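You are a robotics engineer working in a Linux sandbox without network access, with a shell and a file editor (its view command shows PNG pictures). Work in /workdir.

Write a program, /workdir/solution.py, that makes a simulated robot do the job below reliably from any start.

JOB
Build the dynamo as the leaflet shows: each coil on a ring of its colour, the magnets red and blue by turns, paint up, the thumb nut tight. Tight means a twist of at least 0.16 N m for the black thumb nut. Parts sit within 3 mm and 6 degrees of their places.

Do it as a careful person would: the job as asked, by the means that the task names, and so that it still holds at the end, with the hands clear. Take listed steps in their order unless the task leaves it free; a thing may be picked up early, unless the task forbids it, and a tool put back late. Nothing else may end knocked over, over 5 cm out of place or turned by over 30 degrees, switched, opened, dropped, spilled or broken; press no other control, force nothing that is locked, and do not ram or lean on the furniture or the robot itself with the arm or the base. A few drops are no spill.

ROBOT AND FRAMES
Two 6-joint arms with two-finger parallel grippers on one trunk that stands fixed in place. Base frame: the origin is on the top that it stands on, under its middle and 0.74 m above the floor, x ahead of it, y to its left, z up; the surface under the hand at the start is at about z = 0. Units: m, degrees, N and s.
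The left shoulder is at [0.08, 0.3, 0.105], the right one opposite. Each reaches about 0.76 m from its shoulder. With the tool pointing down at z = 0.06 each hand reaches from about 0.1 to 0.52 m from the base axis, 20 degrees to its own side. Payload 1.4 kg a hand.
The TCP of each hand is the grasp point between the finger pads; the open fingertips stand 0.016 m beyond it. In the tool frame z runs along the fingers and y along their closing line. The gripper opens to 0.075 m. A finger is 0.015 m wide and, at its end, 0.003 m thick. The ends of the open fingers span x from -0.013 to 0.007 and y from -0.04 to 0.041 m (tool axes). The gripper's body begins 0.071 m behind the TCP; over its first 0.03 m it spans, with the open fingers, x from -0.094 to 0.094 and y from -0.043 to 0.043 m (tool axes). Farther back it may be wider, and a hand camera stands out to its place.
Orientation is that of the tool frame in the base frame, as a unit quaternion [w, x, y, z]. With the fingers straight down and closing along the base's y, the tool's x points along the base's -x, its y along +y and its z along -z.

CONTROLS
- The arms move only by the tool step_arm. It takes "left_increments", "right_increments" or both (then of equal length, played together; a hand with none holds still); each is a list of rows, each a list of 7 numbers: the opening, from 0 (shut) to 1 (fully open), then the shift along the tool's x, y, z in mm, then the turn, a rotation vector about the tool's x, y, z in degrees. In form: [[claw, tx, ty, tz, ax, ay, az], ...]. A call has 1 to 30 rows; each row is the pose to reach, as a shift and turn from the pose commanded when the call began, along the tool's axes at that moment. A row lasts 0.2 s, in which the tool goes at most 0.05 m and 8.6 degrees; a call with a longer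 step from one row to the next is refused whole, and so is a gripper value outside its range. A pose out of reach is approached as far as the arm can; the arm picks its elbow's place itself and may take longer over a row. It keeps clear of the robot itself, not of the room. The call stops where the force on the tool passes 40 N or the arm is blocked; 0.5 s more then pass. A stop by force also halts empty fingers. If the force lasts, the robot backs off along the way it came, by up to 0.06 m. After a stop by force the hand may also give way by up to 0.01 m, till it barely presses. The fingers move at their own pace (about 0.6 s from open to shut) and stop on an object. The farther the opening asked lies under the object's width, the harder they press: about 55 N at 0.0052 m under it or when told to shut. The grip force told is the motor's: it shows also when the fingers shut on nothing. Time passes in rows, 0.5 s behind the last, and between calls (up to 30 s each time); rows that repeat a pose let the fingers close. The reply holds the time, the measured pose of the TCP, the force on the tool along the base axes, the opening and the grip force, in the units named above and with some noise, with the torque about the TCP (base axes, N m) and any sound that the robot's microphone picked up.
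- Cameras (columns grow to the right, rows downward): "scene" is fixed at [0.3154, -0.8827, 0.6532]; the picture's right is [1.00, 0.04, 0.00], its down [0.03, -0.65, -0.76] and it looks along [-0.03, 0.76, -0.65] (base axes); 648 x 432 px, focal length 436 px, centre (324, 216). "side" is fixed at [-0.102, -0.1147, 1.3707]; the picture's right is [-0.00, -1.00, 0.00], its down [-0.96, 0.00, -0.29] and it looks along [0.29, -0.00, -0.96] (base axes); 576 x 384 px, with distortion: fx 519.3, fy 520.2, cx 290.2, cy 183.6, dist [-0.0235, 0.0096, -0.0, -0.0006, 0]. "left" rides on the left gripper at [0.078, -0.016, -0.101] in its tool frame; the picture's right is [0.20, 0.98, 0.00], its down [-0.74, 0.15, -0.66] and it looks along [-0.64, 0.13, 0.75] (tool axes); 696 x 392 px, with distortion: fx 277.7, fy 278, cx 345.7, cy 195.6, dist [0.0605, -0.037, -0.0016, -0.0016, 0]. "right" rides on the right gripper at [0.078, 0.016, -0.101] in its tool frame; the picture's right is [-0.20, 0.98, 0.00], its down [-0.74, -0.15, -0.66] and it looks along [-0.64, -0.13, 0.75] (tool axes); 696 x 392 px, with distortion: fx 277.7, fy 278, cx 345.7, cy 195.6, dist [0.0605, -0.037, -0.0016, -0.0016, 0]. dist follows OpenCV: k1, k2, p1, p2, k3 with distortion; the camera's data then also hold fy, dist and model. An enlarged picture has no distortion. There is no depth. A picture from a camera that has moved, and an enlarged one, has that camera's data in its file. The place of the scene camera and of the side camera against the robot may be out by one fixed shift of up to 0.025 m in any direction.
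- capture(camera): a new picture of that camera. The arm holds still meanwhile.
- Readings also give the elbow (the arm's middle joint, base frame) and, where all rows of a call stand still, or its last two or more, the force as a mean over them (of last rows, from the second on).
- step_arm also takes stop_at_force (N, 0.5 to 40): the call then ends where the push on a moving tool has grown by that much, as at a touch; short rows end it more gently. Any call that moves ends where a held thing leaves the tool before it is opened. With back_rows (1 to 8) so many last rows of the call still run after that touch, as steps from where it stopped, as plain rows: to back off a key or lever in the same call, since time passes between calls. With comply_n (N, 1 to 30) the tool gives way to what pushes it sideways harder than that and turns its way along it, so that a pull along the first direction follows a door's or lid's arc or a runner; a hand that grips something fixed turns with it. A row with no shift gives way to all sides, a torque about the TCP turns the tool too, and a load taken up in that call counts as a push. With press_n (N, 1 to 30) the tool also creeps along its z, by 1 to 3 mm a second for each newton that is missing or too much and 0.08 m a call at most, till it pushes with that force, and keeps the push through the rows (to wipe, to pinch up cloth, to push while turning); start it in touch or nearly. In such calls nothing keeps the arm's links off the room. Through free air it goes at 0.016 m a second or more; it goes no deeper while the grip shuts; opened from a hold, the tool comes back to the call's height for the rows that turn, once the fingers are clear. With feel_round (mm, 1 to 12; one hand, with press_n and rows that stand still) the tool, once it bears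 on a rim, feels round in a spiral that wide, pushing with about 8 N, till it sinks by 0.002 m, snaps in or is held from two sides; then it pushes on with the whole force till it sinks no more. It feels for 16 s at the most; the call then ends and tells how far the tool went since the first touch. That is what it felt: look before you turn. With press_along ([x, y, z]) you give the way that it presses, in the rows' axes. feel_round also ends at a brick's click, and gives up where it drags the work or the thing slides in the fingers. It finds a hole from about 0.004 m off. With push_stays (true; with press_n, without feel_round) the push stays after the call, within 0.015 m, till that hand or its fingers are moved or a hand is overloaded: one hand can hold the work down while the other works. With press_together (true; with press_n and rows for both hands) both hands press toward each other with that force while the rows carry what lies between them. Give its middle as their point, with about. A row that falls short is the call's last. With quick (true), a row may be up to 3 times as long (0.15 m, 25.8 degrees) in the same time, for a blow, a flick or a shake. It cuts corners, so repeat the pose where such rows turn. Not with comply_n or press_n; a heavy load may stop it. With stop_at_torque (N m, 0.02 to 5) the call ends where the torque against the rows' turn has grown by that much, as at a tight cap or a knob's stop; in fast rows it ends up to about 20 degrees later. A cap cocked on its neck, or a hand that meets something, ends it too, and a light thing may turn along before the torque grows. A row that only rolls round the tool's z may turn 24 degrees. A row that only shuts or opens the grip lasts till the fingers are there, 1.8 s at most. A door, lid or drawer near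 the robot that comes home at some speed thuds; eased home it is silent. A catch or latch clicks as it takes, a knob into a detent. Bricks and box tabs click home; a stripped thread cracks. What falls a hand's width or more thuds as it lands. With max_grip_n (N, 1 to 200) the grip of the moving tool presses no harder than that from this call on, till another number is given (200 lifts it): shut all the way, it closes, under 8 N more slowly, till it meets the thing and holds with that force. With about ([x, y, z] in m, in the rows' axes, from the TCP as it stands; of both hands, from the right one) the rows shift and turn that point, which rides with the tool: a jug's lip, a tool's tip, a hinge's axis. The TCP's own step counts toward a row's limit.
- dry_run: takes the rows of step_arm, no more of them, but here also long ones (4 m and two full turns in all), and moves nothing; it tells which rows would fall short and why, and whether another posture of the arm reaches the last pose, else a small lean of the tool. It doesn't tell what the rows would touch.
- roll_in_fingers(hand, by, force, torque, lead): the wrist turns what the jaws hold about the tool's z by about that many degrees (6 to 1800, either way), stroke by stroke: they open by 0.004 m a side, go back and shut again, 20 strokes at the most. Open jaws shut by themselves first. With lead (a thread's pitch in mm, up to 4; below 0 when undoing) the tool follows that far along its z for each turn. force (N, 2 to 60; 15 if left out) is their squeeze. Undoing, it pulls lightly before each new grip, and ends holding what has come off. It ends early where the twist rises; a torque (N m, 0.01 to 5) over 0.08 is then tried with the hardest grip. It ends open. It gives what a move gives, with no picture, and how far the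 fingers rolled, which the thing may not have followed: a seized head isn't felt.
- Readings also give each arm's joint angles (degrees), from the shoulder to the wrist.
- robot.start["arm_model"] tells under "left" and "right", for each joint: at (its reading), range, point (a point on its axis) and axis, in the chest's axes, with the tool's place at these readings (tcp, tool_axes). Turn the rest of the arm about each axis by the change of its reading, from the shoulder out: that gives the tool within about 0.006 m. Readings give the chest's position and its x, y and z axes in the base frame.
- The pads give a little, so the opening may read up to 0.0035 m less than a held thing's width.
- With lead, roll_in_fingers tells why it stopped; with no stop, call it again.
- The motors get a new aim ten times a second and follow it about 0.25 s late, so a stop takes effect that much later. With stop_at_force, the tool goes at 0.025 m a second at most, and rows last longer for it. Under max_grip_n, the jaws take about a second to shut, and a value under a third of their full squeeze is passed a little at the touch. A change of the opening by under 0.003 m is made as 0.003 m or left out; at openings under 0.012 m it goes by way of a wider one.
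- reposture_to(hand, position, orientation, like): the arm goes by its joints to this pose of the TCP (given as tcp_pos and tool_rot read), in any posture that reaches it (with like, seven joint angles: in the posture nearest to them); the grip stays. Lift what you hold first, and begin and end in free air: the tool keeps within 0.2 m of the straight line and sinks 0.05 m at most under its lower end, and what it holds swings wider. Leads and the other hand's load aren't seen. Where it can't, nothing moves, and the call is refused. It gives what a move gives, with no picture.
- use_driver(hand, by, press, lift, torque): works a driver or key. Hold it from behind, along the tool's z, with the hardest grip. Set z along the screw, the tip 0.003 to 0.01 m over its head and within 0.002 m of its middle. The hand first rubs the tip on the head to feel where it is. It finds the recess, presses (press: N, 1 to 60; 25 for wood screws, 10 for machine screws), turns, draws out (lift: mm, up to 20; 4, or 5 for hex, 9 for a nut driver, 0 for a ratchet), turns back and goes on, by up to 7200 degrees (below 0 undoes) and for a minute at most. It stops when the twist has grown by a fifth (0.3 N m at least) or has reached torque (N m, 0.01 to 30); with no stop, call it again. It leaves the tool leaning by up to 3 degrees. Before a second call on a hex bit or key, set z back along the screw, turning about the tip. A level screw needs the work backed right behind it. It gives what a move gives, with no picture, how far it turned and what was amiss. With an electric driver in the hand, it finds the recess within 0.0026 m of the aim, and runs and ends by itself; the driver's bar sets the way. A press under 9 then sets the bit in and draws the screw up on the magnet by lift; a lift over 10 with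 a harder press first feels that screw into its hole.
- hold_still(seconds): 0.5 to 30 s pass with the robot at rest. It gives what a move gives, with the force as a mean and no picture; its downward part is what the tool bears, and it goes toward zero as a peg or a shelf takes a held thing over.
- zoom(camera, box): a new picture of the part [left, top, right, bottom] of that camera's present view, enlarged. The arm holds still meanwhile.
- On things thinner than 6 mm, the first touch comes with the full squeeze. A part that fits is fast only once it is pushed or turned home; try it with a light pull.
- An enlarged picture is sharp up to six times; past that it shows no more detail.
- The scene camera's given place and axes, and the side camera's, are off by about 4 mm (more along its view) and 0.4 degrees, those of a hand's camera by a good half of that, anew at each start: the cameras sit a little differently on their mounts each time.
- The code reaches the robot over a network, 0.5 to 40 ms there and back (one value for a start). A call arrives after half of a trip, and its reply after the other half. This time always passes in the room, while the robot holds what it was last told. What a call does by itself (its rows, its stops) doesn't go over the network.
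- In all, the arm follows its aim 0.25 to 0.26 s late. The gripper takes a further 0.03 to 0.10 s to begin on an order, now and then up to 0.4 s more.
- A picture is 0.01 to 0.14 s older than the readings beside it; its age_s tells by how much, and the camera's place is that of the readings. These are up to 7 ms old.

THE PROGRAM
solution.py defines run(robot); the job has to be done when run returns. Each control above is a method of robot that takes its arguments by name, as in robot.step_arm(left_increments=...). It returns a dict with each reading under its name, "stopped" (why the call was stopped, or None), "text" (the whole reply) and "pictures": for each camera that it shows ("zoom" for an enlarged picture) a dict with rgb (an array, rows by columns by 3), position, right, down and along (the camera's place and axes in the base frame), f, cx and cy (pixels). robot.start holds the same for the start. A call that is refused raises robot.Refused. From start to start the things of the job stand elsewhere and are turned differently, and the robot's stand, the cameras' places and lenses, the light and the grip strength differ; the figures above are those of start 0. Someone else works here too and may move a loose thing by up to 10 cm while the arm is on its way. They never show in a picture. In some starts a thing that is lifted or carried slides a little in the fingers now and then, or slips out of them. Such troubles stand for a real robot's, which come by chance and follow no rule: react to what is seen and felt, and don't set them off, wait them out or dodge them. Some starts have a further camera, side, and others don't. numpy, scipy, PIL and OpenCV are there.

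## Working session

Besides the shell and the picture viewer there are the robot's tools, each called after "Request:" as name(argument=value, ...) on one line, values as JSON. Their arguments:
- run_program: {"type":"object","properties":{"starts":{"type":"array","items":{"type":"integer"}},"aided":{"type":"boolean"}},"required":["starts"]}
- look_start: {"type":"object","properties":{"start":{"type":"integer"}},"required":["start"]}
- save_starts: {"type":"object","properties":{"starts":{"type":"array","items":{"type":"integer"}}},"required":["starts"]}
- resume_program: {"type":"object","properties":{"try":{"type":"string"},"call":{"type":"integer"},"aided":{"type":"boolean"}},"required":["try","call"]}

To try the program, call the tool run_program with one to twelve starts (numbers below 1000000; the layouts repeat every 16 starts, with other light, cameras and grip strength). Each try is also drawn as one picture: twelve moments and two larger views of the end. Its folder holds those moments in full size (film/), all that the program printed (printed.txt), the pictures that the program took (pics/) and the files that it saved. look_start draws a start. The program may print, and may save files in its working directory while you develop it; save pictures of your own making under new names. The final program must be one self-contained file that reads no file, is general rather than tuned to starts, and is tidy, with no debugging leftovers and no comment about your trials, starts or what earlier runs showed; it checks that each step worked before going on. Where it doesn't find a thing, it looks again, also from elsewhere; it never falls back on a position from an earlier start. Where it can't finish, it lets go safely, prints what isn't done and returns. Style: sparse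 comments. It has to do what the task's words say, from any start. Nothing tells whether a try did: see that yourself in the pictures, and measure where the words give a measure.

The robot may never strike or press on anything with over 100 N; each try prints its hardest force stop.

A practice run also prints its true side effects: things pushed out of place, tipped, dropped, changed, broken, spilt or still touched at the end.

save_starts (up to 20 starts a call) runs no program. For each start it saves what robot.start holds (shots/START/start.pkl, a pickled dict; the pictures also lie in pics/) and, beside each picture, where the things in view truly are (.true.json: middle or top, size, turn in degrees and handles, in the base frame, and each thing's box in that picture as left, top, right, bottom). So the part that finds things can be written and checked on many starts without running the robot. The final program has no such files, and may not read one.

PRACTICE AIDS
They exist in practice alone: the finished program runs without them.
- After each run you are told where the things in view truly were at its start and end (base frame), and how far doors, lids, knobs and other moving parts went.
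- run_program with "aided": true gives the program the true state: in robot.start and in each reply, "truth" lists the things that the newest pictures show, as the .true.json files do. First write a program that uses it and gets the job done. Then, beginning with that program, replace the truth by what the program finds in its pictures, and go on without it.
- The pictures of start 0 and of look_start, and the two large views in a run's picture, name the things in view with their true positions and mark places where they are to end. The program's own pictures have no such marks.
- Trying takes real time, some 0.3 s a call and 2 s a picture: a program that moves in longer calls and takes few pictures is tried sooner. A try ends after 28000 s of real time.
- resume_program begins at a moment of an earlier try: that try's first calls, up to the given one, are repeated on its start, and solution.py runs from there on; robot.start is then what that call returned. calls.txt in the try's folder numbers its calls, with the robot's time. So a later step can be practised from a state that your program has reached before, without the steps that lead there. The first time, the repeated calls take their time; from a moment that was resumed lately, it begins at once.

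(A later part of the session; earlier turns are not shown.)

```bash
cd /workdir && cat p7_job.py
```

```text
# Where a part belongs on another, the height at which it starts to go in, and how far above its
# place the fingers have to let it go.
Seat = namedtuple('Seat', 'on place entry short', defaults=(0.0,))
ROTOR_FOOT, NUT_FOOT = 36.0, 64.0
# The thread's pitch, and twists in N m. A reading of TIGHT leaves 0.16 well covered after the wrist's friction.
PITCH, SNUG, TIGHT = 1.5, 0.08, 0.27
GRIP_FORCE, PUSH_FORCE = 30.0, 14.0
HOVER, AIM = 5.0, 0.7


class Job(Looker):
    def __init__(self, robot):
        super().__init__(robot)
        self.rescues = []
        self.nut_tight = False

    def pick(self, arm, part, lean, near_roll):
        hold = HOLDS[part.kind]
        rise = max(solid.top for solid in part.solids()) - part.place[2] - hold.bite + 12
        arm.opening = hold.width + 13
        for _ in range(4):
            _, grasp = self.best_grasp(arm, part.place, part, lean, near_roll=near_roll)
            if grasp is None:
                raise Trouble(f'there is no way to take the {part.kind}')
            self.travel(arm, raised(grasp, rise))
            arm.find_fingertips()
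            before = part.place
            self.close_look(arm, part)
            if apart(before, part.place) < 7:
                break
        self.close_on(arm, part, frame(part.place - before) @ grasp, rise)
        self.look_in_hand(arm)

    def close_on(self, arm, part, grasp, rise):
        arm.follow([arm.within_reach(raised(grasp, rise - 6)), raised(grasp, 2)], 15.0, stop_at_force=22)
        if arm.stopped and arm.tool[2, 3] > grasp[2, 3] + 4:
            raise Trouble(f'the fingers met something beside the {part.kind}')
        arm.settle(grasp)
        arm.grip(0.0, GRIP_FORCE)
        if not -4.5 < arm.width - HOLDS[part.kind].width < 1.5:
            raise Trouble(f'the fingers missed the {part.kind}')
        arm.take(part)

    def let_go(self, arm):
        part = arm.load
        arm.load = None
        part.put(part.pose)
        arm.grip(HOLDS[part.kind].width + 10)
        arm.follow([arm.within_reach(raised(arm.tool, 32))], 20.0)

    def plan(self, part, seat):
        """The arm and the lean with which the part can be both taken and mounted, and the hand's pose at the seat."""
        options = []
        for lean in HOLDS[part.kind].leans:
            for arm in self.arms:
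                if part.kind == 'nut' and arm is not self.builder and apart(arm.base, seat.on.place) > 395:
                    continue
                there, place = self.best_grasp(arm, apply(seat.on.pose, seat.place), part, lean,
                                               seat.entry - seat.place[2] + HOVER + 1)
                if place is not None:
                    here, _ = self.best_grasp(arm, part.place, part, lean)
                    options.append((here + there + lean / 4, arm, lean, place))
            options.sort(key=lambda option: option[0])
            if options and options[0][0] < 3 + lean / 4:
                break
        return options[0][1:] if options and options[0][0] < 14 else None

    def free_place(self, arm, part, lean, rolls=ROLLS):
        """A spot where the arm nearer to the stator takes the part with ease, and this hand's pose there."""
        options = []
        for spot in self.bench.free_spots(part, [self.builder, self.builder, arm]):
            cost, down = self.best_grasp(arm, spot, part, lean, rolls=rolls)
            cost += self.best_grasp(self.builder, spot, part, 0)[0] + len(options) / 10
            if cost < np.inf:
                options.append((cost, spot, down))
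            if cost < 2:
                break
        return min(options, key=lambda option: option[0])[1:] if options else None

    def set_down(self, arm, spot, down):
        """Lowers the held part to the table, upright or not, and lets go."""
        part = arm.load
        if angle(down[:3, :3] @ part.local[:3, 2], UP) < 12:
            down = carrying(part, down, frame(spot))
        change = frame(axes=down[:3, :3]) @ inverse(arm.tool)
        lowest = np.append(apply(change, part.middle)[:2], apply(change, part.outline())[:, 2].min())
        down = frame(spot - lowest, down[:3, :3])
        self.travel(arm, raised(down, 14))
        arm.follow([raised(down, -3)], 5.0, stop_at_force=PUSH_FORCE)
        arm.check_hold()
        self.let_go(arm)
        if angle(part.pose[:3, 2], UP) < 12:
            part.put(level(part.pose, 0))
        else:
            self.bench.lose(part)

    def hand_over(self, part):
        options = []
        for lean in (0, 10, -12, 20, -22, 30, -32, 38):
            options += [(self.best_grasp(arm, part.place, part, lean)[0] + abs(lean) / 5, arm, lean)
                        for arm in self.arms]
            cost, arm, lean = min(options, key=lambda option: option[0])
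            if cost < 5:
                break
        place = self.free_place(arm, part, lean) if cost < np.inf else None
        if place is None:
            self.bench.lose(part)
            raise Trouble(f'the {part.kind} is out of reach')
        self.pick(arm, part, lean, arm.stance(place[1])[3])
        self.set_down(arm, *place)

    def turn_over(self, part):
        """Takes a fallen part from where it lies and puts it on the table, upright or nearer to that."""
        place_for = lru_cache(None)(lambda arm, lean: self.free_place(arm, part, lean, SIDEWAYS))
        for _, arm, grasp, lean in self.turnovers(part):
            if place_for(arm, lean) and self.clear_of_robot(arm, grasp):
                break
        else:
            raise Trouble(f'there is no way to take the fallen {part.kind}')
        arm.opening = HOLDS[part.kind].width + 16
        self.travel(arm, raised(grasp, 38))
        self.close_on(arm, part, grasp, 38)
        self.bench.parts.append(part)
        self.set_down(arm, *place_for(arm, lean))

    def recover(self, kind):
        """Searches for a missing part, and stands it up if it has fallen."""
        while kind in self.bench.missing():
            for place in self.clues(kind):
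                fallen = self.examine(kind, place)
                self.bench.suspect = None
                if kind not in self.bench.missing():
                    return
                if fallen and self.worth_a_try(fallen):
                    self.turn_over(fallen)
                    break
            else:
                return

    def worth_a_try(self, fallen):
        tries = [place for kind, place in self.rescues if kind == fallen.kind]
        self.rescues.append((fallen.kind, fallen.middle))
        return len(tries) < 12 and sum(apart(place, fallen.middle) < 4 for place in tries) < 2

    def fetch(self, kind, seat):
        """Takes a part of this kind into a hand that can mount it; gives the arm and its pose at the seat."""
        self.recover(kind)
        if not self.bench.loose(kind):
            raise GiveUp(f'the {kind} was not found')
        part = min(self.bench.loose(kind), key=lambda part: apart(part.place, self.stator.place))
        plan = self.plan(part, seat)
        if plan is None:
            self.hand_over(part)
            plan = self.plan(part, seat)
        if plan is None:
            raise Trouble(f'there is no way to mount the {kind}')
        arm, lean, tool = plan
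        if kind == 'rotor':
            self.rehearse(arm, seat, tool)
        self.pick(arm, part, lean, arm.stance(tool)[3])
        return arm, tool

    def rehearse(self, arm, seat, tool):
        """Sights the seat with the empty hand, from where the part will be lined up."""
        tool = arm.within_reach(raised(tool, seat.entry - seat.place[2] + HOVER))
        arm.opening = FULL_WIDTH
        self.travel(arm, tool)
        for _ in range(2):
            arm.creep(tool)
            self.sight(arm, seat.on)

    def line_up(self, arm, seat):
        """Centres the held part just over its seat; gives the seat's pose as the hand sees it."""
        part = arm.load
        height = seat.entry - seat.place[2] + HOVER
        for count in range(8):
            target = self.seat_pose(arm, part.kind, seat)
            miss = (inverse(target) @ part.pose)[:3, 3] - UP * height
            tilt = angle(target[:3, 2], part.pose[:3, 2])
            if tilt > 11:
                raise Trouble(f'the {part.kind} has tilted in the fingers')
            if count and np.hypot(*miss[:2]) < AIM + 0.07 * count and tilt < 1.2 and abs(miss[2]) < 3:
                break
            goal = target @ frame(UP * height + (miss * 0.15 if count else 0))
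            arm.creep(carrying(part, arm.tool, goal if tilt > 0.8 else frame(goal[:3, 3], part.pose[:3, :3])))
        return target

    def insert(self, arm, seat, tool):
        part = arm.load
        over = raised(seat.on.pose @ frame(seat.place), seat.entry - seat.place[2] + HOVER + 4)
        self.travel(arm, carrying(part, tool, over))
        self.look_in_hand(arm)
        if not any(self.push_in(arm, seat, self.line_up(arm, seat), attempt > 0) for attempt in range(3)):
            raise Trouble(f'the {part.kind} does not go in')
        if part.kind == 'nut':
            # A first turn, so that the thread holds the nut when the fingers open.
            centre = arm.tool[:3, 3]
            arm.follow([arm.upright(centre, arm.roll_range(centre)[0])])

    def push_in(self, arm, seat, target, feel):
        """Lowers the held part into its seat; tells whether it went in."""
        part = arm.load
        up = target[:3, 2]

        def height():
            return (part.place - target[:3, 3]) @ up

        def over(mm):
            return frame(target[:3, 3] + up * mm - part.place) @ arm.tool

        entry = seat.entry - seat.place[2]
        arm.follow([over(height() - 1.5), over(seat.short - 3)], 5.0, stop_at_force=PUSH_FORCE)
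        arm.check_hold()
        if height() > seat.short + 2 and (feel or part.kind == 'rotor'):
            arm.stay(2, press_n=8, feel_round=4, press_along=(arm.tool[:3, :3].T @ -up).tolist())
            arm.follow([raised(arm.tool, seat.short - 3 - height())], 5.0, stop_at_force=PUSH_FORCE)
            arm.check_hold()
        if height() < max(seat.short + 2, entry - 7) and (part.kind != 'rotor' or height() < 3):
            return True
        arm.follow([raised(arm.tool, entry + HOVER + 2 - height())], 10.0)
        arm.check_hold()
        return False

    def tamp(self, arm, kind, seat):
        """Presses on a part that stands too high in its seat, with a fingertip on either side of its axis."""
        sample = Part(kind, seat.on.pose @ frame(seat.place))
        top = max(solid.top for solid in sample.solids()) - sample.place[2]
        axes = between(arm.tool[:3, 2], -UP) @ arm.tool[:3, :3]

        def pressing(target, height):
            return arm.within_reach(frame(target[:3, 3] + UP * (top + TIP + height), axes))

        arm.opening = HOLDS[kind].straddle
        height = seat.entry - seat.place[2] - top + 6 if kind in ('bearing', 'sleeve') else 14
        self.travel(arm, pressing(sample.pose, height))
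        for _ in range(2):
            target = self.seat_pose(arm, kind, seat, True)
            arm.creep(pressing(target, height))
        arm.follow([pressing(target, -3)], 5.0, stop_at_force=PUSH_FORCE)
        arm.follow([pressing(target, height + 4)], 15.0)
        arm.grip(50.0)

    def screw_down(self, arm, seat, height):
        """Runs the nut down in quick, light strokes, then tightens it slowly with a hard grip."""
        lift = UP * (TIP + 6)
        centre = apply(seat.on.pose, seat.place) + lift
        low, high = arm.roll_range(centre)
        arm.opening = 43.0
        self.travel(arm, arm.upright(centre + UP * 20, np.clip(arm.stance(arm.tool)[3], low, high)))
        to_go, snug, self.nut_tight = (height + 3) / PITCH * 360, False, False
        while to_go > -300 and not self.nut_tight:
            slow = snug or to_go <= 0
            first = min(high, 20) if slow else high
            arm.follow([arm.upright(np.append(centre[:2], arm.tool[2, 3]), first)])
            centre = self.seat_pose(arm, 'nut', seat, True)[:3, 3] + lift
            arm.follow([arm.upright(centre, first)], 10.0, stop_at_force=PUSH_FORCE)
            arm.grip(0.0, 60 if slow else 10)
            if abs(arm.width - 31) > 3.5:
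                raise Trouble('the nut is not on the shaft')
            if slow:
                self.nut_tight = self.tighten(arm, min(first - low, 44))
                snug = arm.torque[2] > 2 * SNUG
            else:
                arm.twist(centre, low, stop_at_torque=SNUG)
                snug = arm.stopped is not None
            to_go -= max(first - arm.stance(arm.tool)[3], 20)
            arm.grip(43.0)
        arm.follow([arm.within_reach(raised(arm.tool, 32))], 20.0)
        if not self.nut_tight:
            raise Trouble('the nut does not get tight')

    @staticmethod
    def tighten(arm, degrees):
        """Turns the gripped nut in small steps; tells whether two in a row met the full twist."""
        before = 0.0
        for _ in range(int(degrees // 4)):
            arm.send([[0, 0, 0, 0, 0, 0, roll] for roll in (2, 4, 4)])
            if min(before, arm.torque[2]) > TIGHT:
                return True
            before = arm.torque[2]
        return False

    def seated(self, arm, kind, seat):
        """The pose of the part that sits in the seat, or None. One that sticks is pressed home."""
        play = 2 if kind == 'rotor' else 1
        for _ in range(3):
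            pose = self.see_in_seat(arm, kind, seat)
            if pose is None or apart(pose[:3, 3], (0, 0)) > 3.5 * play:
                return None
            if pose[2, 3] < 2 * play and angle(pose[:3, 2], UP) < 3 and (kind != 'nut' or self.nut_tight):
                return seat.on.pose @ frame(seat.place, level(pose)[:3, :3])
            if kind == 'nut':
                self.screw_down(arm, seat, pose[2, 3])
            else:
                self.tamp(arm, kind, seat)
        return None

    def free_hand(self):
        """Lifts the working hand clear, and sets down what it still holds."""
        arm = min(self.arms, key=lambda arm: arm.parked)
        arm.stay()
        if arm.load is not None and not arm.holds():
            self.bench.lose(arm.load)
            arm.load = None
        if arm.load is None:
            arm.grip(arm.width + 12)
        arm.follow([arm.within_reach(raised(arm.tool, max(100 - arm.tool[2, 3], 15)))], 20.0)
        if arm.load is not None:
            lean = np.clip(-np.degrees(np.arcsin(arm.load.local[0, 2])), LEANS[0], LEANS[-1])
            place = self.free_place(arm, arm.load, lean) or self.free_place(arm, arm.load, 0)
            if place is None:
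                raise GiveUp(f'there is no free place for the {arm.load.kind}')
            self.set_down(arm, *place)

    def mount(self, kind, seat):
        tried = False
        for attempt in range(8):
            try:
                pose = None
                if attempt:
                    self.free_hand()
                if tried:
                    arm = self.builder
                    self.look_over(arm, seat.on.place, 45 * (attempt % 3 - 1))
                    pose = self.seated(arm, kind, seat)
                if pose is None:
                    arm, tool = self.fetch(kind, seat)
                    tried, part = True, arm.load
                    self.insert(arm, seat, tool)
                    self.let_go(arm)
                    self.bench.lose(part)
                    if kind == 'rotor':
                        self.look_over(arm, seat.on.place)
                    pose = self.seated(arm, kind, seat)
                if pose is not None:
                    return self.bench.add(kind, pose, seat.on)
            except Trouble as trouble:
                print(f'Trying again: {trouble}.')
        raise GiveUp(f'the {kind} could not be mounted')

    def persist(self, step, *arguments):
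        for attempt in range(3):
            try:
                if attempt:
                    self.free_hand()
                return step(*arguments)
            except Trouble as trouble:
                print(f'Trying again: {trouble}.')
        raise GiveUp('the arms do not get about')

    def build(self):
        self.persist(self.survey)
        for kind in STOCK:
            self.persist(self.recover, kind)
        for peg, colour in zip(*linear_sum_assignment(-np.tile(self.ring_votes, 2))):
            self.mount(COILS[colour % 3], Seat(self.stator, PEGS[peg] + UP * PLATE_TOP, PEG_TOP))
        self.mount('sleeve', Seat(self.stator, UP * PLATE_TOP, SHAFT_TOP))
        self.mount('bearing', Seat(self.stator, UP * ROTOR_FOOT, SHAFT_TOP))
        rotor = self.mount('rotor', Seat(self.stator, UP * ROTOR_FOOT, SHAFT_TOP))
        self.mount('bearing', Seat(rotor, UP * 19, SHAFT_TOP - ROTOR_FOOT, 5.0))
        # Opposite pockets in turn, to keep the rotor in balance.
        for index in (0, 2, 1, 3):
            self.mount(MAGNETS[index % 2], Seat(rotor, POCKETS[index] + UP * DISC_TOP, POCKET_TOP))
        self.mount('nut', Seat(rotor, UP * (NUT_FOOT - ROTOR_FOOT), SHAFT_TOP - ROTOR_FOOT, 7.6))

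    def left_to_do(self):
        mounted = [part.kind for part in self.bench.parts if isinstance(part.on, Part)]
        return ', '.join(f'{count - mounted.count(kind)} {kind}' + ' coil' * (kind in COILS) + ' magnet' * (kind in MAGNETS)
                         for kind, count in STOCK.items() if mounted.count(kind) < count)

    def clear_hands(self):
        for attempt in range(3):
            try:
                if attempt or self.left_to_do():
                    self.free_hand()
                for arm in self.arms:
                    self.park(arm)
                return
            except (Trouble, GiveUp) as trouble:
                print(f'While clearing the hands: {trouble}.')


def run(robot):
    job = Job(robot)
    try:
        job.build()
        print('The dynamo is built.')
    except GiveUp as reason:
        print(f'Not finished, as {reason}. Not mounted: {job.left_to_do()}.')
    finally:
        job.clear_hands()
```

```bash
cd /workdir && cat p4_bench.py
```

```text
STOCK = {'yellow': 2, 'green': 2, 'white': 2, 'sleeve': 1, 'bearing': 2, 'rotor': 1, 'red': 2, 'blue': 2, 'nut': 1}
COILS, MAGNETS = ('yellow', 'green', 'white'), ('red', 'blue')
REVERSIBLE = COILS + ('sleeve', 'bearing')
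HUES = {'yellow': (0.03, 1.25), 'green': (-1.4, 0.3), 'white': (-0.22, -0.37), 'red': (1.2, -0.27),
        'blue': (-1.0, -1.07), 'orange': (0.6, 0.48)}
SEED_TONES = {'sleeve': 'brass', 'bearing': 'dark', 'nut': 'dark', 'rotor': 'orange'}
MAP_X, MAP_Y = np.arange(340.0, 800, 8), np.arange(-720.0, 720, 8)
LEAFLET_WIDTH, LEAFLET_DEPTH, LEAFLET_SLOPE = 420.0, 190.0, 1.4
ROBOT_ZONE = 205.0


class Part:
    """A thing on the table, or one that rides `on` a hand or on another part."""

    def __init__(self, kind, pose, doubt=0.0):
        self.kind, self.shape, self.doubt = kind, SHAPES[kind], doubt
        self.local, self.on = pose, None

    @property
    def pose(self):
        return self.local if self.on is None else self.on.pose @ self.local

    @property
    def place(self):
        return self.pose[:3, 3]

    @property
    def middle(self):
        return apply(self.pose, UP * (17 if self.kind == 'rotor' else self.shape.height / 2))

    def put(self, pose, on=None):
        self.local, self.on = pose if on is None else inverse(on.pose) @ pose, on

    def solids(self, seen_from=np.eye(4)):
        """The part as upright cylinders, in the frame `seen_from`."""
        pose = inverse(seen_from) @ self.pose
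        result = []
        for x, y, radius, foot, top in [(0, 0, self.shape.radius, 0, self.shape.height), *self.shape.solids]:
            x, y, z = apply(pose, (x, y, 0))
            result.append(Solid(x, y, radius, z + foot, z + top))
        return result

    def outline(self, margin=0.0):
        angles = np.arange(0, 360, 15)
        rings = [polar(self.shape.radius + margin, angles, z) for z in (0, self.shape.height)]
        return apply(self.pose, np.vstack(rings))


def level(pose, z=None):
    """The same place and heading, but upright."""
    place = pose[:3, 3] if z is None else (*pose[:2, 3], z)
    return frame(place, about_z(bearing_of(pose[:3, 0])))


def patches(view, tone, z, smallest, largest):
    """The middles of the patches of a tone whose radius on the level z lies between the limits."""
    mask = (view.mask(tone) & (view.blind == 0)).astype(np.uint8)
    middles = []
    for contour in cv2.findContours(mask, cv2.RETR_LIST, cv2.CHAIN_APPROX_NONE)[0]:
        if len(contour) > 12 and cv2.contourArea(contour, True) < 0:
            hull = view.on_level(cv2.convexHull(contour)[:, 0], z)
            (x, y), radius = cv2.minEnclosingCircle(hull[:, :2].astype(np.float32))
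            if smallest < radius < largest and apart((x, y), view.eye) < 2.0 * (view.eye[2] - z):
                middles.append(np.array([x, y, z]))
    return middles


def spot_stator(view):
    """Finds the stator from pairs of opposite rings, even with a camera that is degrees out."""
    shape = SHAPES['stator']
    rings = [ring for colour in COILS for ring in patches(view, colour, PLATE_TOP, 13, 30)]
    guesses = []
    for a, b in combinations(rings, 2):
        scale = apart(a, b) / 108
        if 0.8 < scale < 1.25:
            middle = view.eye + ((a + b) / 2 - view.eye) / scale - PLATE_TOP * UP
            guesses.append(best_shift(view, shape.probes[:2], frame(middle, about_z(bearing_of(a - b))), 3, 1.5))
    guesses = sorted(guesses, key=lambda guess: -guess[1])[:3]
    fits = [fit(view, shape, pose, (6, 4, 2.5, 1.5, 0.6, 0.5), (10, 5)) for pose, score in guesses if score > 0.2]
    fits = [found for found in fits if found.quality > 0.75 and found.count > 80]
    return max(fits, key=lambda found: found.quality) if fits else None


def spot_parts(view, kind):
    """All parts of a kind that the view shows standing on the table."""
    shape = SHAPES[kind]
    top = shape.height
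    found = []
    for middle in patches(view, SEED_TONES.get(kind, kind), top, 0.55 * shape.radius, 1.3 * shape.radius + 12):
        pose, score = best_shift(view, shape.probes, frame(middle - top * UP), 13.5, 1.5)
        if score < 0.3:
            continue
        fitted = find(view, kind, pose, 4, (4, 2) if kind == 'rotor' else (3, 0.5))
        place = view.on_level(view.project(fitted.pose[:3, 3] + top * UP), top) - top * UP
        scale = view.scale_at(place)
        if fitted.quality > (0.55 if scale < 2 else 0.72) and fitted.count > 12:
            part = Part(kind, frame(place, level(fitted.pose)[:3, :3]), 1 / (scale * score * fitted.quality))
            if part.doubt < 1.7 and view.lookup(view.project(part.outline()))[2].mean() > 0.7 and on_wood(view, part):
                found.append(part)
    return found


def looks_like(view, kind, pose):
    """Whether a coil or a magnet at this pose shows its colour on top, however dim the light is there."""
    if kind not in COILS + MAGNETS:
        return True
    top = polar(11, np.arange(0, 360, 15), SHAPES[kind].height)
    rows, cols, shown = view.lookup(view.project(apply(pose, top)))
    a, b, _ = np.median(view.tones[rows, cols][shown], 0) - view.wood if shown.any() else (0, 0, 0)
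    return min(HUES, key=lambda name: apart(HUES[name], (a, b))) == kind


def on_wood(view, part, share=0.5):
    """Whether bare table shows round the part, as it does not round a printed one."""
    ring = polar(part.shape.radius + 9, np.arange(0, 360, 10)) + part.place
    rows, cols, shown = view.lookup(view.project(ring[~hidden(ring, view.eye, part.solids(), 2)]))
    return shown.sum() > 5 and view.mask('wood')[rows, cols][shown].mean() > share


class Calibration:
    """A Kalman filter over the joint offsets of both arms and the stator's x, y and heading."""

    def __init__(self, arms):
        self.arms = arms
        self.stator = None
        self.spread = np.diag(np.append(np.radians([1.5, 1.5, 1.5, 3, 3, 3] * 2), [500, 500, 2]) ** 2)

    def stator_pose(self):
        return frame((*self.stator[:2], 0), about_z(np.degrees(self.stator[2])))

    def release_stator(self, mm, degrees):
        self.spread[12:, 12:] += np.diag([mm, mm, np.radians(degrees)]) ** 2

    def update(self, arm, view, pose, noise):
        """Takes in a sighting of the stator's foot, or of what says as much; gives its new pose.

        `noise` is for x, y, z, the two tilts and the heading; infinite where the sighting tells nothing.
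        """
        own = slice(6 * self.arms.index(arm), 6 * self.arms.index(arm) + 6)
        self.spread[own, own] += np.eye(6) * np.radians(0.06) ** 2
        if self.stator is None:
            self.stator = np.array([*pose[:2, 3], np.radians(wrap(bearing_of(pose[:3, 0]), 60))])
        used = np.isfinite(noise)
        before = state = np.concatenate([each.offsets for each in self.arms] + [self.stator])
        for _ in range(3):
            points, axes, _ = arm.posture(view.pose @ inverse(arm.mount))
            tilt = turn_of(between(UP, pose[:3, 2]))
            heading = wrap(bearing_of(pose[:3, 0]) - np.degrees(self.stator[2]), 60)
            miss = np.array([*(pose[:2, 3] - self.stator[:2]), pose[2, 3], *tilt[:2], np.radians(heading)])[used]
            slope = np.zeros((6, 15))
            slope[:, own] = np.hstack([np.cross(axes, pose[:3, 3] - points), axes]).T
            slope[[0, 1, 5], [12, 13, 14]] = -1
            slope = slope[used]
            gain = self.spread @ slope.T @ np.linalg.inv(slope @ self.spread @ slope.T + np.diag(np.array(noise)[used]) ** 2)
            state = before - gain @ (miss - slope @ (state - before))
            self.arms[0].offsets, self.arms[1].offsets, self.stator = state[:6], state[6:12], state[12:]
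            pose = arm.aim(view) @ pose
        self.spread -= gain @ slope @ self.spread
        return pose


class Bench:
    """What is known to stand on the table, and how much room it leaves."""

    def __init__(self, arms):
        self.arms = arms
        self.parts = []
        self.stator = None
        self.last_seen = {}
        self.suspect = None
        self.front = np.full(len(MAP_Y), 2000.0)

    def loose(self, *kinds):
        return [part for part in self.parts if part.on is None and part.kind in (kinds or STOCK)]

    def add(self, kind, pose, on):
        self.parts.append(Part(kind, pose))
        self.parts[-1].put(pose, on)
        return self.parts[-1]

    def lose(self, part):
        self.last_seen[part.kind] = part.middle
        self.parts.remove(part)

    def missing(self):
        return [kind for kind, count in STOCK.items() if sum(part.kind == kind for part in self.parts) < count]

    def take_in(self, views):
        """Adds the loose parts that the views show, and moves those that are seen elsewhere."""
        seen = [part for view in views for kind in STOCK for part in spot_parts(view, kind)
                if self.in_work_area(part.place, part.shape.radius)]
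        if self.suspect is not None:
            # It seemed upright from afar but not from close by, so it may be leaning on something.
            seen = [part for part in seen if part.kind != self.suspect.kind or apart(part.place, self.suspect.place) > 12]
        kept = []
        for part in sorted(seen, key=lambda part: part.doubt):
            if all(apart(part.place, other.place) > part.shape.radius + other.shape.radius for other in kept):
                kept.append(part)
        for kind, count in STOCK.items():
            fresh = [part for part in kept if part.kind == kind]
            stale = self.loose(kind)
            for old in list(stale):
                same = [part for part in fresh if apart(part.place, old.place) < old.shape.radius + 15]
                if same:
                    old.put(same[0].pose)
                    fresh.remove(same[0])
                    stale.remove(old)
            for old in stale:
                if any(self.bare(view, old.place) for view in views):
                    self.lose(old)
            self.parts += fresh[:count - sum(part.kind == kind for part in self.parts)]

    def strangers(self, view, kind):
        """Places on the table where the view shows the kind's tone, but no part is known."""
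        shape = SHAPES[kind]
        places = []
        for place in patches(view, SEED_TONES.get(kind, kind), shape.height, 0.4 * shape.radius, 1.3 * shape.radius + 15):
            known = [(part.place, part.shape.radius + 12) for part in self.parts] + [(each, 30) for each in places]
            if (self.in_work_area(place) and all(apart(place, other) > size for other, size in known)
                    and on_wood(view, Part(kind, frame(place * (1, 1, 0))), 0.3)):
                places.append(place)
        return sorted(places, key=lambda place: apart(place, view.eye))[:4]

    def spot_fallen(self, views, kind, near):
        """A part of this kind that lies near the place, on the table or on other things."""
        for view in views:
            for part in self.parts:
                if part.kind != 'rotor':
                    view.cover(part.outline(4))
        bodies = np.array([part.solids()[0] for part in self.parts + [self.stator]])
        pose, score = locate_fallen(views, kind, near * (1, 1, 0), bodies)
        part = Part(kind, pose)
        if score > SKINS[kind].least and (self.in_work_area(part.middle) or apart(part.middle, self.stator.place) < 95):
            return part
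        return None

    def in_work_area(self, place, radius=8.0):
        taken = [(self.stator.place, 82 + radius), ((0, 0), 55)] + [(arm.base, 70) for arm in self.arms]
        return (place[0] > -30 and -680 < place[1] < 640 and all(apart(place, other) > size for other, size in taken)
                and min(self.behind_front(place + (0, y, 0), 0) for y in (-25, 0, 25)) < 10)

    @staticmethod
    def bare(view, place):
        rows, cols, shown = view.lookup(view.project(polar(9, np.arange(0, 360, 30), 5) + place))
        return shown.all() and view.mask('wood')[rows, cols].all() and view.mask('-brass')[rows, cols].all()

    def map_leaflet(self, views):
        """Finds for each y how far ahead the table is free: up to a leaflet, or to the wall behind it."""
        cells = np.stack([*np.meshgrid(MAP_X, MAP_Y), np.zeros((len(MAP_Y), len(MAP_X)))], -1)
        free, paper = np.zeros((2, *cells.shape[:2]), np.uint8)
        for view in views:
            rows, cols, shown = view.lookup(view.project(cells))
            shown &= np.linalg.norm(cells - view.eye, axis=-1) < 2.2 * view.eye[2]
            free |= cv2.morphologyEx((shown & view.mask('wood')[rows, cols]).astype(np.uint8), cv2.MORPH_OPEN,
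                                     np.ones((3, 3)))
            paper |= shown & view.mask('paper')[rows, cols]
        paper[np.linalg.norm(cells - self.stator.place, axis=-1) < 90] = 0
        paper = cv2.morphologyEx(paper & (1 - free), cv2.MORPH_CLOSE, np.ones((3, 3)))
        sheets = cv2.morphologyEx(paper, cv2.MORPH_OPEN, np.ones((11, 2)))
        self.front = np.where(sheets.any(1), MAP_X[sheets.argmax(1)] - 4, 2000.0)
        # Print and shadows hide some of the leaflet, so its whole width is laid where it fits best.
        fits = cv2.boxFilter(paper - 2.0 * free, -1, (12, round(LEAFLET_WIDTH / 8)), anchor=(0, -1),
                             borderType=cv2.BORDER_CONSTANT)
        best = fits.max(0)
        peaks = np.flatnonzero((best > max(0.5 * best.max(), 0.2)) & (best >= np.append(best[1:], 0) - 0.01))
        if len(peaks):
            edge, middles = MAP_X[peaks[0]] - 4, MAP_Y[fits[:, peaks[0]] > best[peaks[0]] - 0.03]
            beside = abs(MAP_Y - np.clip(MAP_Y, middles[0], middles[-1])) > LEAFLET_WIDTH / 2
            self.front = np.minimum(self.front, edge + LEAFLET_DEPTH * beside)

    def behind_front(self, points, margin):
        front = minimum_filter1d(self.front, 1 + 2 * round(margin / 8))
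        return points[..., 0] + margin - np.interp(points[..., 1], MAP_Y, front)

    def posts(self, arm, without=()):
        """The things and the parked arm as upright cylinders: x, y, radius, foot, top."""
        posts = []
        for other in self.arms:
            if other is not arm:
                wrist = apply(other.home, (-43, 0, -100))
                posts += [(*(other.base + (wrist - other.base) * share)[:2], 55, 0, 500) for share in (0, 0.3, 0.6)]
                posts += [(*apply(other.home, (x, 0, -80))[:2], 65, 0, 500) for x in (-50, 0, 50)]
        for part in self.parts + [self.stator] * (self.stator is not None):
            if part not in without and not isinstance(part.on, Arm):
                posts += part.solids()
        return np.array(posts, float)

    def headroom(self, points, margin, posts, floor=0.0):
        """How far the points could sink before they come within `margin` of something below."""
        near = np.hypot(points[:, :1] - posts[:, 0], points[:, 1:2] - posts[:, 1]) < posts[:, 2] + margin
        behind = self.behind_front(points, 2 * margin + 8)
        ground = np.maximum((near * posts[:, 4]).max(1), np.clip(behind * LEAFLET_SLOPE, floor, 290))
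        return (points[:, 2] - ground).min()

    def beyond_robot(self, place):
        """The place, moved ahead till a hand there is well clear of the mast and the arms' bases."""
        x, y, z = place
        for post_x, post_y, _ in [(0, 0, 0)] + [arm.base for arm in self.arms]:
            x = max(x, post_x + np.sqrt(max(ROBOT_ZONE ** 2 - (y - post_y) ** 2, 0)))
        return np.array([x, y, z])

    def free_spots(self, part, arms):
        """Places on the table with room for the part, the handiest for these arms first."""
        posts = self.posts(arms[0], [part])
        spots = grid(480, 15) + (480, 0, 0)
        room = (np.hypot(spots[:, :1] - posts[:, 0], spots[:, 1:2] - posts[:, 1]) - posts[:, 2]).min(1)
        room = np.minimum(room, -self.behind_front(spots, 40)) - part.shape.radius
        strain = sum(np.maximum(abs(np.linalg.norm((spots - arm.base)[:, :2], axis=1) - 320) - 80, 0) for arm in arms)
        costs = strain + 6 * np.maximum(45 - room, 0) + 0.1 * np.linalg.norm(spots - part.place, axis=1)
        costs += np.maximum(190 - spots[:, 0], 0)
        costs[(room < 15) | (spots[:, 0] < 110 + part.shape.radius)] = np.inf
        return spots[np.argsort(costs)[:min(40, np.isfinite(costs).sum())]]

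    def solids_round(self, part, pose):
        others = [other for other in self.parts + [self.stator] if other is not part
                  and not isinstance(other.on, Arm) and apart(other.place, pose[:3, 3]) < 200]
        return [solid for other in others for solid in other.solids(pose)]
```

```bash
cd /workdir && cat p6_look.py
```

```text
STATOR_NOISE = (0.5, 0.5, 0.5, 0.003, 0.003, 0.003)
ROTOR_NOISE = (1.0, 1.0, 0.7, 0.025, 0.025, np.inf)
HEIGHT_NOISE = (np.inf, np.inf, 0.8, np.inf, np.inf, np.inf)

# Rounds of looks over the table: how far out the hand is, a shift of its headings, and its roll.
SWEEPS = ((290, -14, -90), (290, 0, 90), (360, -22, -90), (360, -8, 90), (240, 8, 90))


class Looker(Mover):
    """Finds things with the hand cameras, and calibrates the arms on what it sees."""

    def __init__(self, robot):
        self.right, self.left = arms = [Arm(robot, 'right'), Arm(robot, 'left')]
        super().__init__(robot, Bench(arms))
        self.calibration = Calibration(arms)
        self.ring_votes = np.zeros((len(PEGS), len(COILS)))

    @property
    def stator(self):
        return self.bench.stator

    @property
    def builder(self):
        return min(self.arms, key=lambda arm: apart(arm.base, self.stator.place))

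    def lookouts(self, arm, radius, shift, roll):
        """Poses from which the arm's camera covers its half of the table. None goes near the left wall."""
        for heading in np.array((-35, -8, 19, 46) if arm is self.right else (-58, -31, -4, 23)) + shift:
            pose = arm.pose_at((heading, radius, 150, roll, 0, 0))
            if pose[1, 3] < (160 if self.stator is None else max(self.stator.place[1] + 340, 160)):
                yield frame(self.bench.beyond_robot(pose[:3, 3]), pose[:3, :3])

    def survey(self):
        views = []
        for arm in self.arms:
            for sweep in SWEEPS[1:] + SWEEPS[:1]:
                for pose in self.lookouts(arm, *sweep):
                    arm.opening = 14.0 if arm.tips_found else FULL_WIDTH
                    self.travel(arm, pose)
                    arm.find_fingertips()
                    view = arm.look()
                    views.append((arm, view))
                    found = spot_stator(view)
                    if found:
                        self.note_stator(arm, view, found.pose)
                if self.stator is not None:
                    break
            else:
                raise GiveUp('the stator was not found')
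            arm.wood = np.median([view.wood for each, view in views if each is arm], 0)
            for roll in (45, -45):
                self.look_over(arm, self.stator.place, roll)
                view = arm.look(self.stator.outline(25))
                found = spot_stator(view)
                if found:
                    self.note_stator(arm, view, found.pose)
                    self.read_rings(view)
            views.append((arm, arm.look()))
        for arm, view in views:
            arm.aim(view)
        views = [view for _, view in views]
        self.bench.map_leaflet(views)
        self.bench.take_in(views)

    def look_over(self, arm, place, roll=0.0):
        """Takes the hand high, to where its camera has a clear view of the place."""
        heading = bearing_of(place - arm.base)
        spot = place - polar(15, heading + roll)
        spot = arm.base + polar(np.clip(apart(spot, arm.base), 230, 350), bearing_of(spot - arm.base))
        spot = self.bench.beyond_robot(spot)
        if apart(spot, place) > 60:
            roll = roll / 3
        arm.opening = FULL_WIDTH if arm.load is None else 0.0
        self.travel(arm, arm.upright(np.array([*spot[:2], 135]), roll))

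    def nearer_arm(self, place):
        return min(self.arms, key=lambda arm: apart(arm.base, place) + 60 * arm.parked)

    def glance(self, arm, kind):
        """Looks round, and closer at what may be a part of this kind; gives the view and those places."""
        view = arm.look()
        places = self.bench.strangers(view, kind)
        rim = polar(SHAPES[kind].radius + 25, np.arange(0, 360, 45))
        self.bench.take_in([view] + [arm.look(rim + place) for place in places])
        return view, places

    def clues(self, kind):
        """Places where a missing part may be: where it was last, then wherever its colour shows."""
        if kind in self.bench.last_seen:
            yield self.bench.last_seen[kind]
        places = []
        for sweep in SWEEPS:
            done = len(places)
            for arm in sorted(self.arms, key=lambda arm: arm.parked):
                for pose in self.lookouts(arm, *sweep):
                    arm.opening = 14.0
                    self.travel(arm, pose)
                    for place in self.glance(arm, kind)[1]:
                        if all(apart(place, other) > 45 for other in places):
                            places.append(place)
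                    if kind not in self.bench.missing():
                        return
            yield from places[done:]
        yield self.stator.place

    def examine(self, kind, near):
        """Looks at a place from three sides, till the part is seen standing; else gives one that has fallen."""
        for _ in range(2):
            arm, views = self.nearer_arm(near), []
            for roll in (0, 60, -60):
                self.look_over(arm, near, roll)
                views.append(self.glance(arm, kind)[0])
                if kind not in self.bench.missing():
                    return None
            fallen = self.bench.spot_fallen(views, kind, near)
            if fallen is None or apart(fallen.middle, near) < 30:
                break
            near = fallen.middle
        return fallen

    def note_stator(self, arm, view, pose):
        pose = self.calibration.update(arm, view, pose, STATOR_NOISE)
        if self.stator is None:
            self.bench.stator = Part('stator', np.eye(4))
        self.stator.put(self.calibration.stator_pose())
        slip = wrap(bearing_of(self.stator.pose[:3, 0]) - bearing_of(pose[:3, 0]))
        return pose @ frame(axes=about_z(60 * round(slip / 60)))

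    def read_rings(self, view):
        self.ring_votes += [[likeness(view, [[Probe(colour, 18.4, PLATE_TOP, ALL, x, y)]], self.stator.pose,
                                      np.zeros((1, 3)))[0] for colour in COILS] for x, y, _ in PEGS]

    def fit_wheel(self, arm, wheel, span, covering):
        held = arm.load
        view = arm.look(np.vstack([wheel.outline(span)] + ([] if held is None else [held.outline()])))
        if held is not None:
            arm.mask_hand(view, 0.0)
            found = fit(view, held.shape, held.pose, (1, 0.6, 0.5), (1, 1))
            if found.quality < 0.7 or np.linalg.norm((found.pose - held.pose)[:2, 3]) > 0.7:
                self.look_in_hand(arm)
            arm.mask_hand(view)
            view.cover(held.outline(1))
        solids = self.bench.solids_round(wheel, wheel.pose)
        solids += [solid for part in covering for solid in part.solids(wheel.pose)]
        found = fit(view, wheel.shape, wheel.pose, (4, 2.5, 1.5, 0.6, 0.5), (3, 1.5), solids)
        for search, within in ((locate_wheel, span), (locate, 7)):
            if found.quality < 0.88:
                found = better(found, search(view, wheel.shape, wheel.pose, within, (3, 1.5), solids))
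        # The rotor has play on the shaft and tips toward its heavier side.
        for axis in polar(np.radians(2.5), np.arange(0, 360, 60)):
            if found.quality < 0.8 and wheel is not self.stator:
                tipped = frame(wheel.place, turn(axis) @ level(wheel.pose)[:3, :3])
                found = better(found, locate(view, wheel.shape, tipped, 4, (3, 1.5), solids))
        return view, found

    def sight(self, arm, wheel, covering=()):
        """Where the stator or the mounted rotor is, as this hand sees it now. Checks the held part too."""
        for span in (7, 110):
            view, found = self.fit_wheel(arm, wheel, span, covering)
            if found.quality > 0.7 and found.count > 50:
                break
        else:
            raise Trouble(f'the {wheel.kind} is not where it was')
        if np.linalg.norm((found.pose - wheel.pose)[:2, 3]) > 8:
            self.calibration.release_stator(50, 20)
        if wheel is self.stator:
            return self.note_stator(arm, view, found.pose)
        drop = frame(-wheel.local[2, 3] * UP)
        pose = self.calibration.update(arm, view, found.pose @ drop, ROTOR_NOISE) @ inverse(drop)
        self.stator.put(self.calibration.stator_pose())
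        wheel.put(frame(wheel.place, pose[:3, :3]), wheel.on)
        return pose

    def seat_pose(self, arm, kind, seat, filled=False):
        """The seat as this hand sees it. The rotor hides its own seat, so that one is reckoned."""
        pose = seat.on.pose @ frame(seat.place)
        if kind == 'rotor':
            return pose
        return self.sight(arm, seat.on, [Part(kind, pose)] * filled) @ frame(seat.place)

    def close_look(self, arm, part):
        """Finds exactly where a loose part stands."""
        view = arm.look(part.outline(14))
        found = find(view, part.kind, part.pose, 16, (4, 1.0), self.bench.solids_round(part, part.pose))
        if found.quality < 0.72 or not looks_like(view, part.kind, found.pose):
            self.bench.lose(part)
            self.bench.suspect = part
            raise Trouble(f'the {part.kind} is not where it was')
        part.put(level(self.calibration.update(arm, view, found.pose, HEIGHT_NOISE)))

    def look_in_hand(self, arm):
        part = arm.load
        view = arm.look(part.outline(8))
        if part.kind != 'rotor':
            arm.mask_hand(view, 0.0)
        found = Fit(part.pose)
        for tilt in (0, 12, -12, 24, -24):
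            guess = arm.tool @ frame(axes=turn([0, np.radians(tilt), 0])) @ part.local
            found = better(found, find(view, part.kind, guess, 8, (2, 3)))
            if found.quality > 0.8:
                break
        if found.quality < 0.65:
            raise Trouble(f'the {part.kind} has shifted in the fingers')
        part.put(found.pose, arm)

    def see_in_seat(self, arm, kind, seat):
        """The pose of a part of this kind relative to the seat, or None if there is none near it."""
        target = self.seat_pose(arm, kind, seat, True)
        sample = Part(kind, target)
        view = arm.look(sample.outline(8))
        if kind in MAGNETS + ('nut',):
            height = height_over(view, *(('dark', 15.5) if kind == 'nut' else (kind, 12.5)), target)
            return None if height is None else frame(UP * height)
        solids = self.bench.solids_round(sample, target)
        found = Fit(target)
        for height in (0, 6):
            found = better(found, find(view, kind, raised(target, height), 4, (4, 5), solids))
            if found.quality > 0.85:
                break
        if found.quality > 0.65 and looks_like(view, kind, found.pose):
            return inverse(target) @ found.pose
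        return None
```

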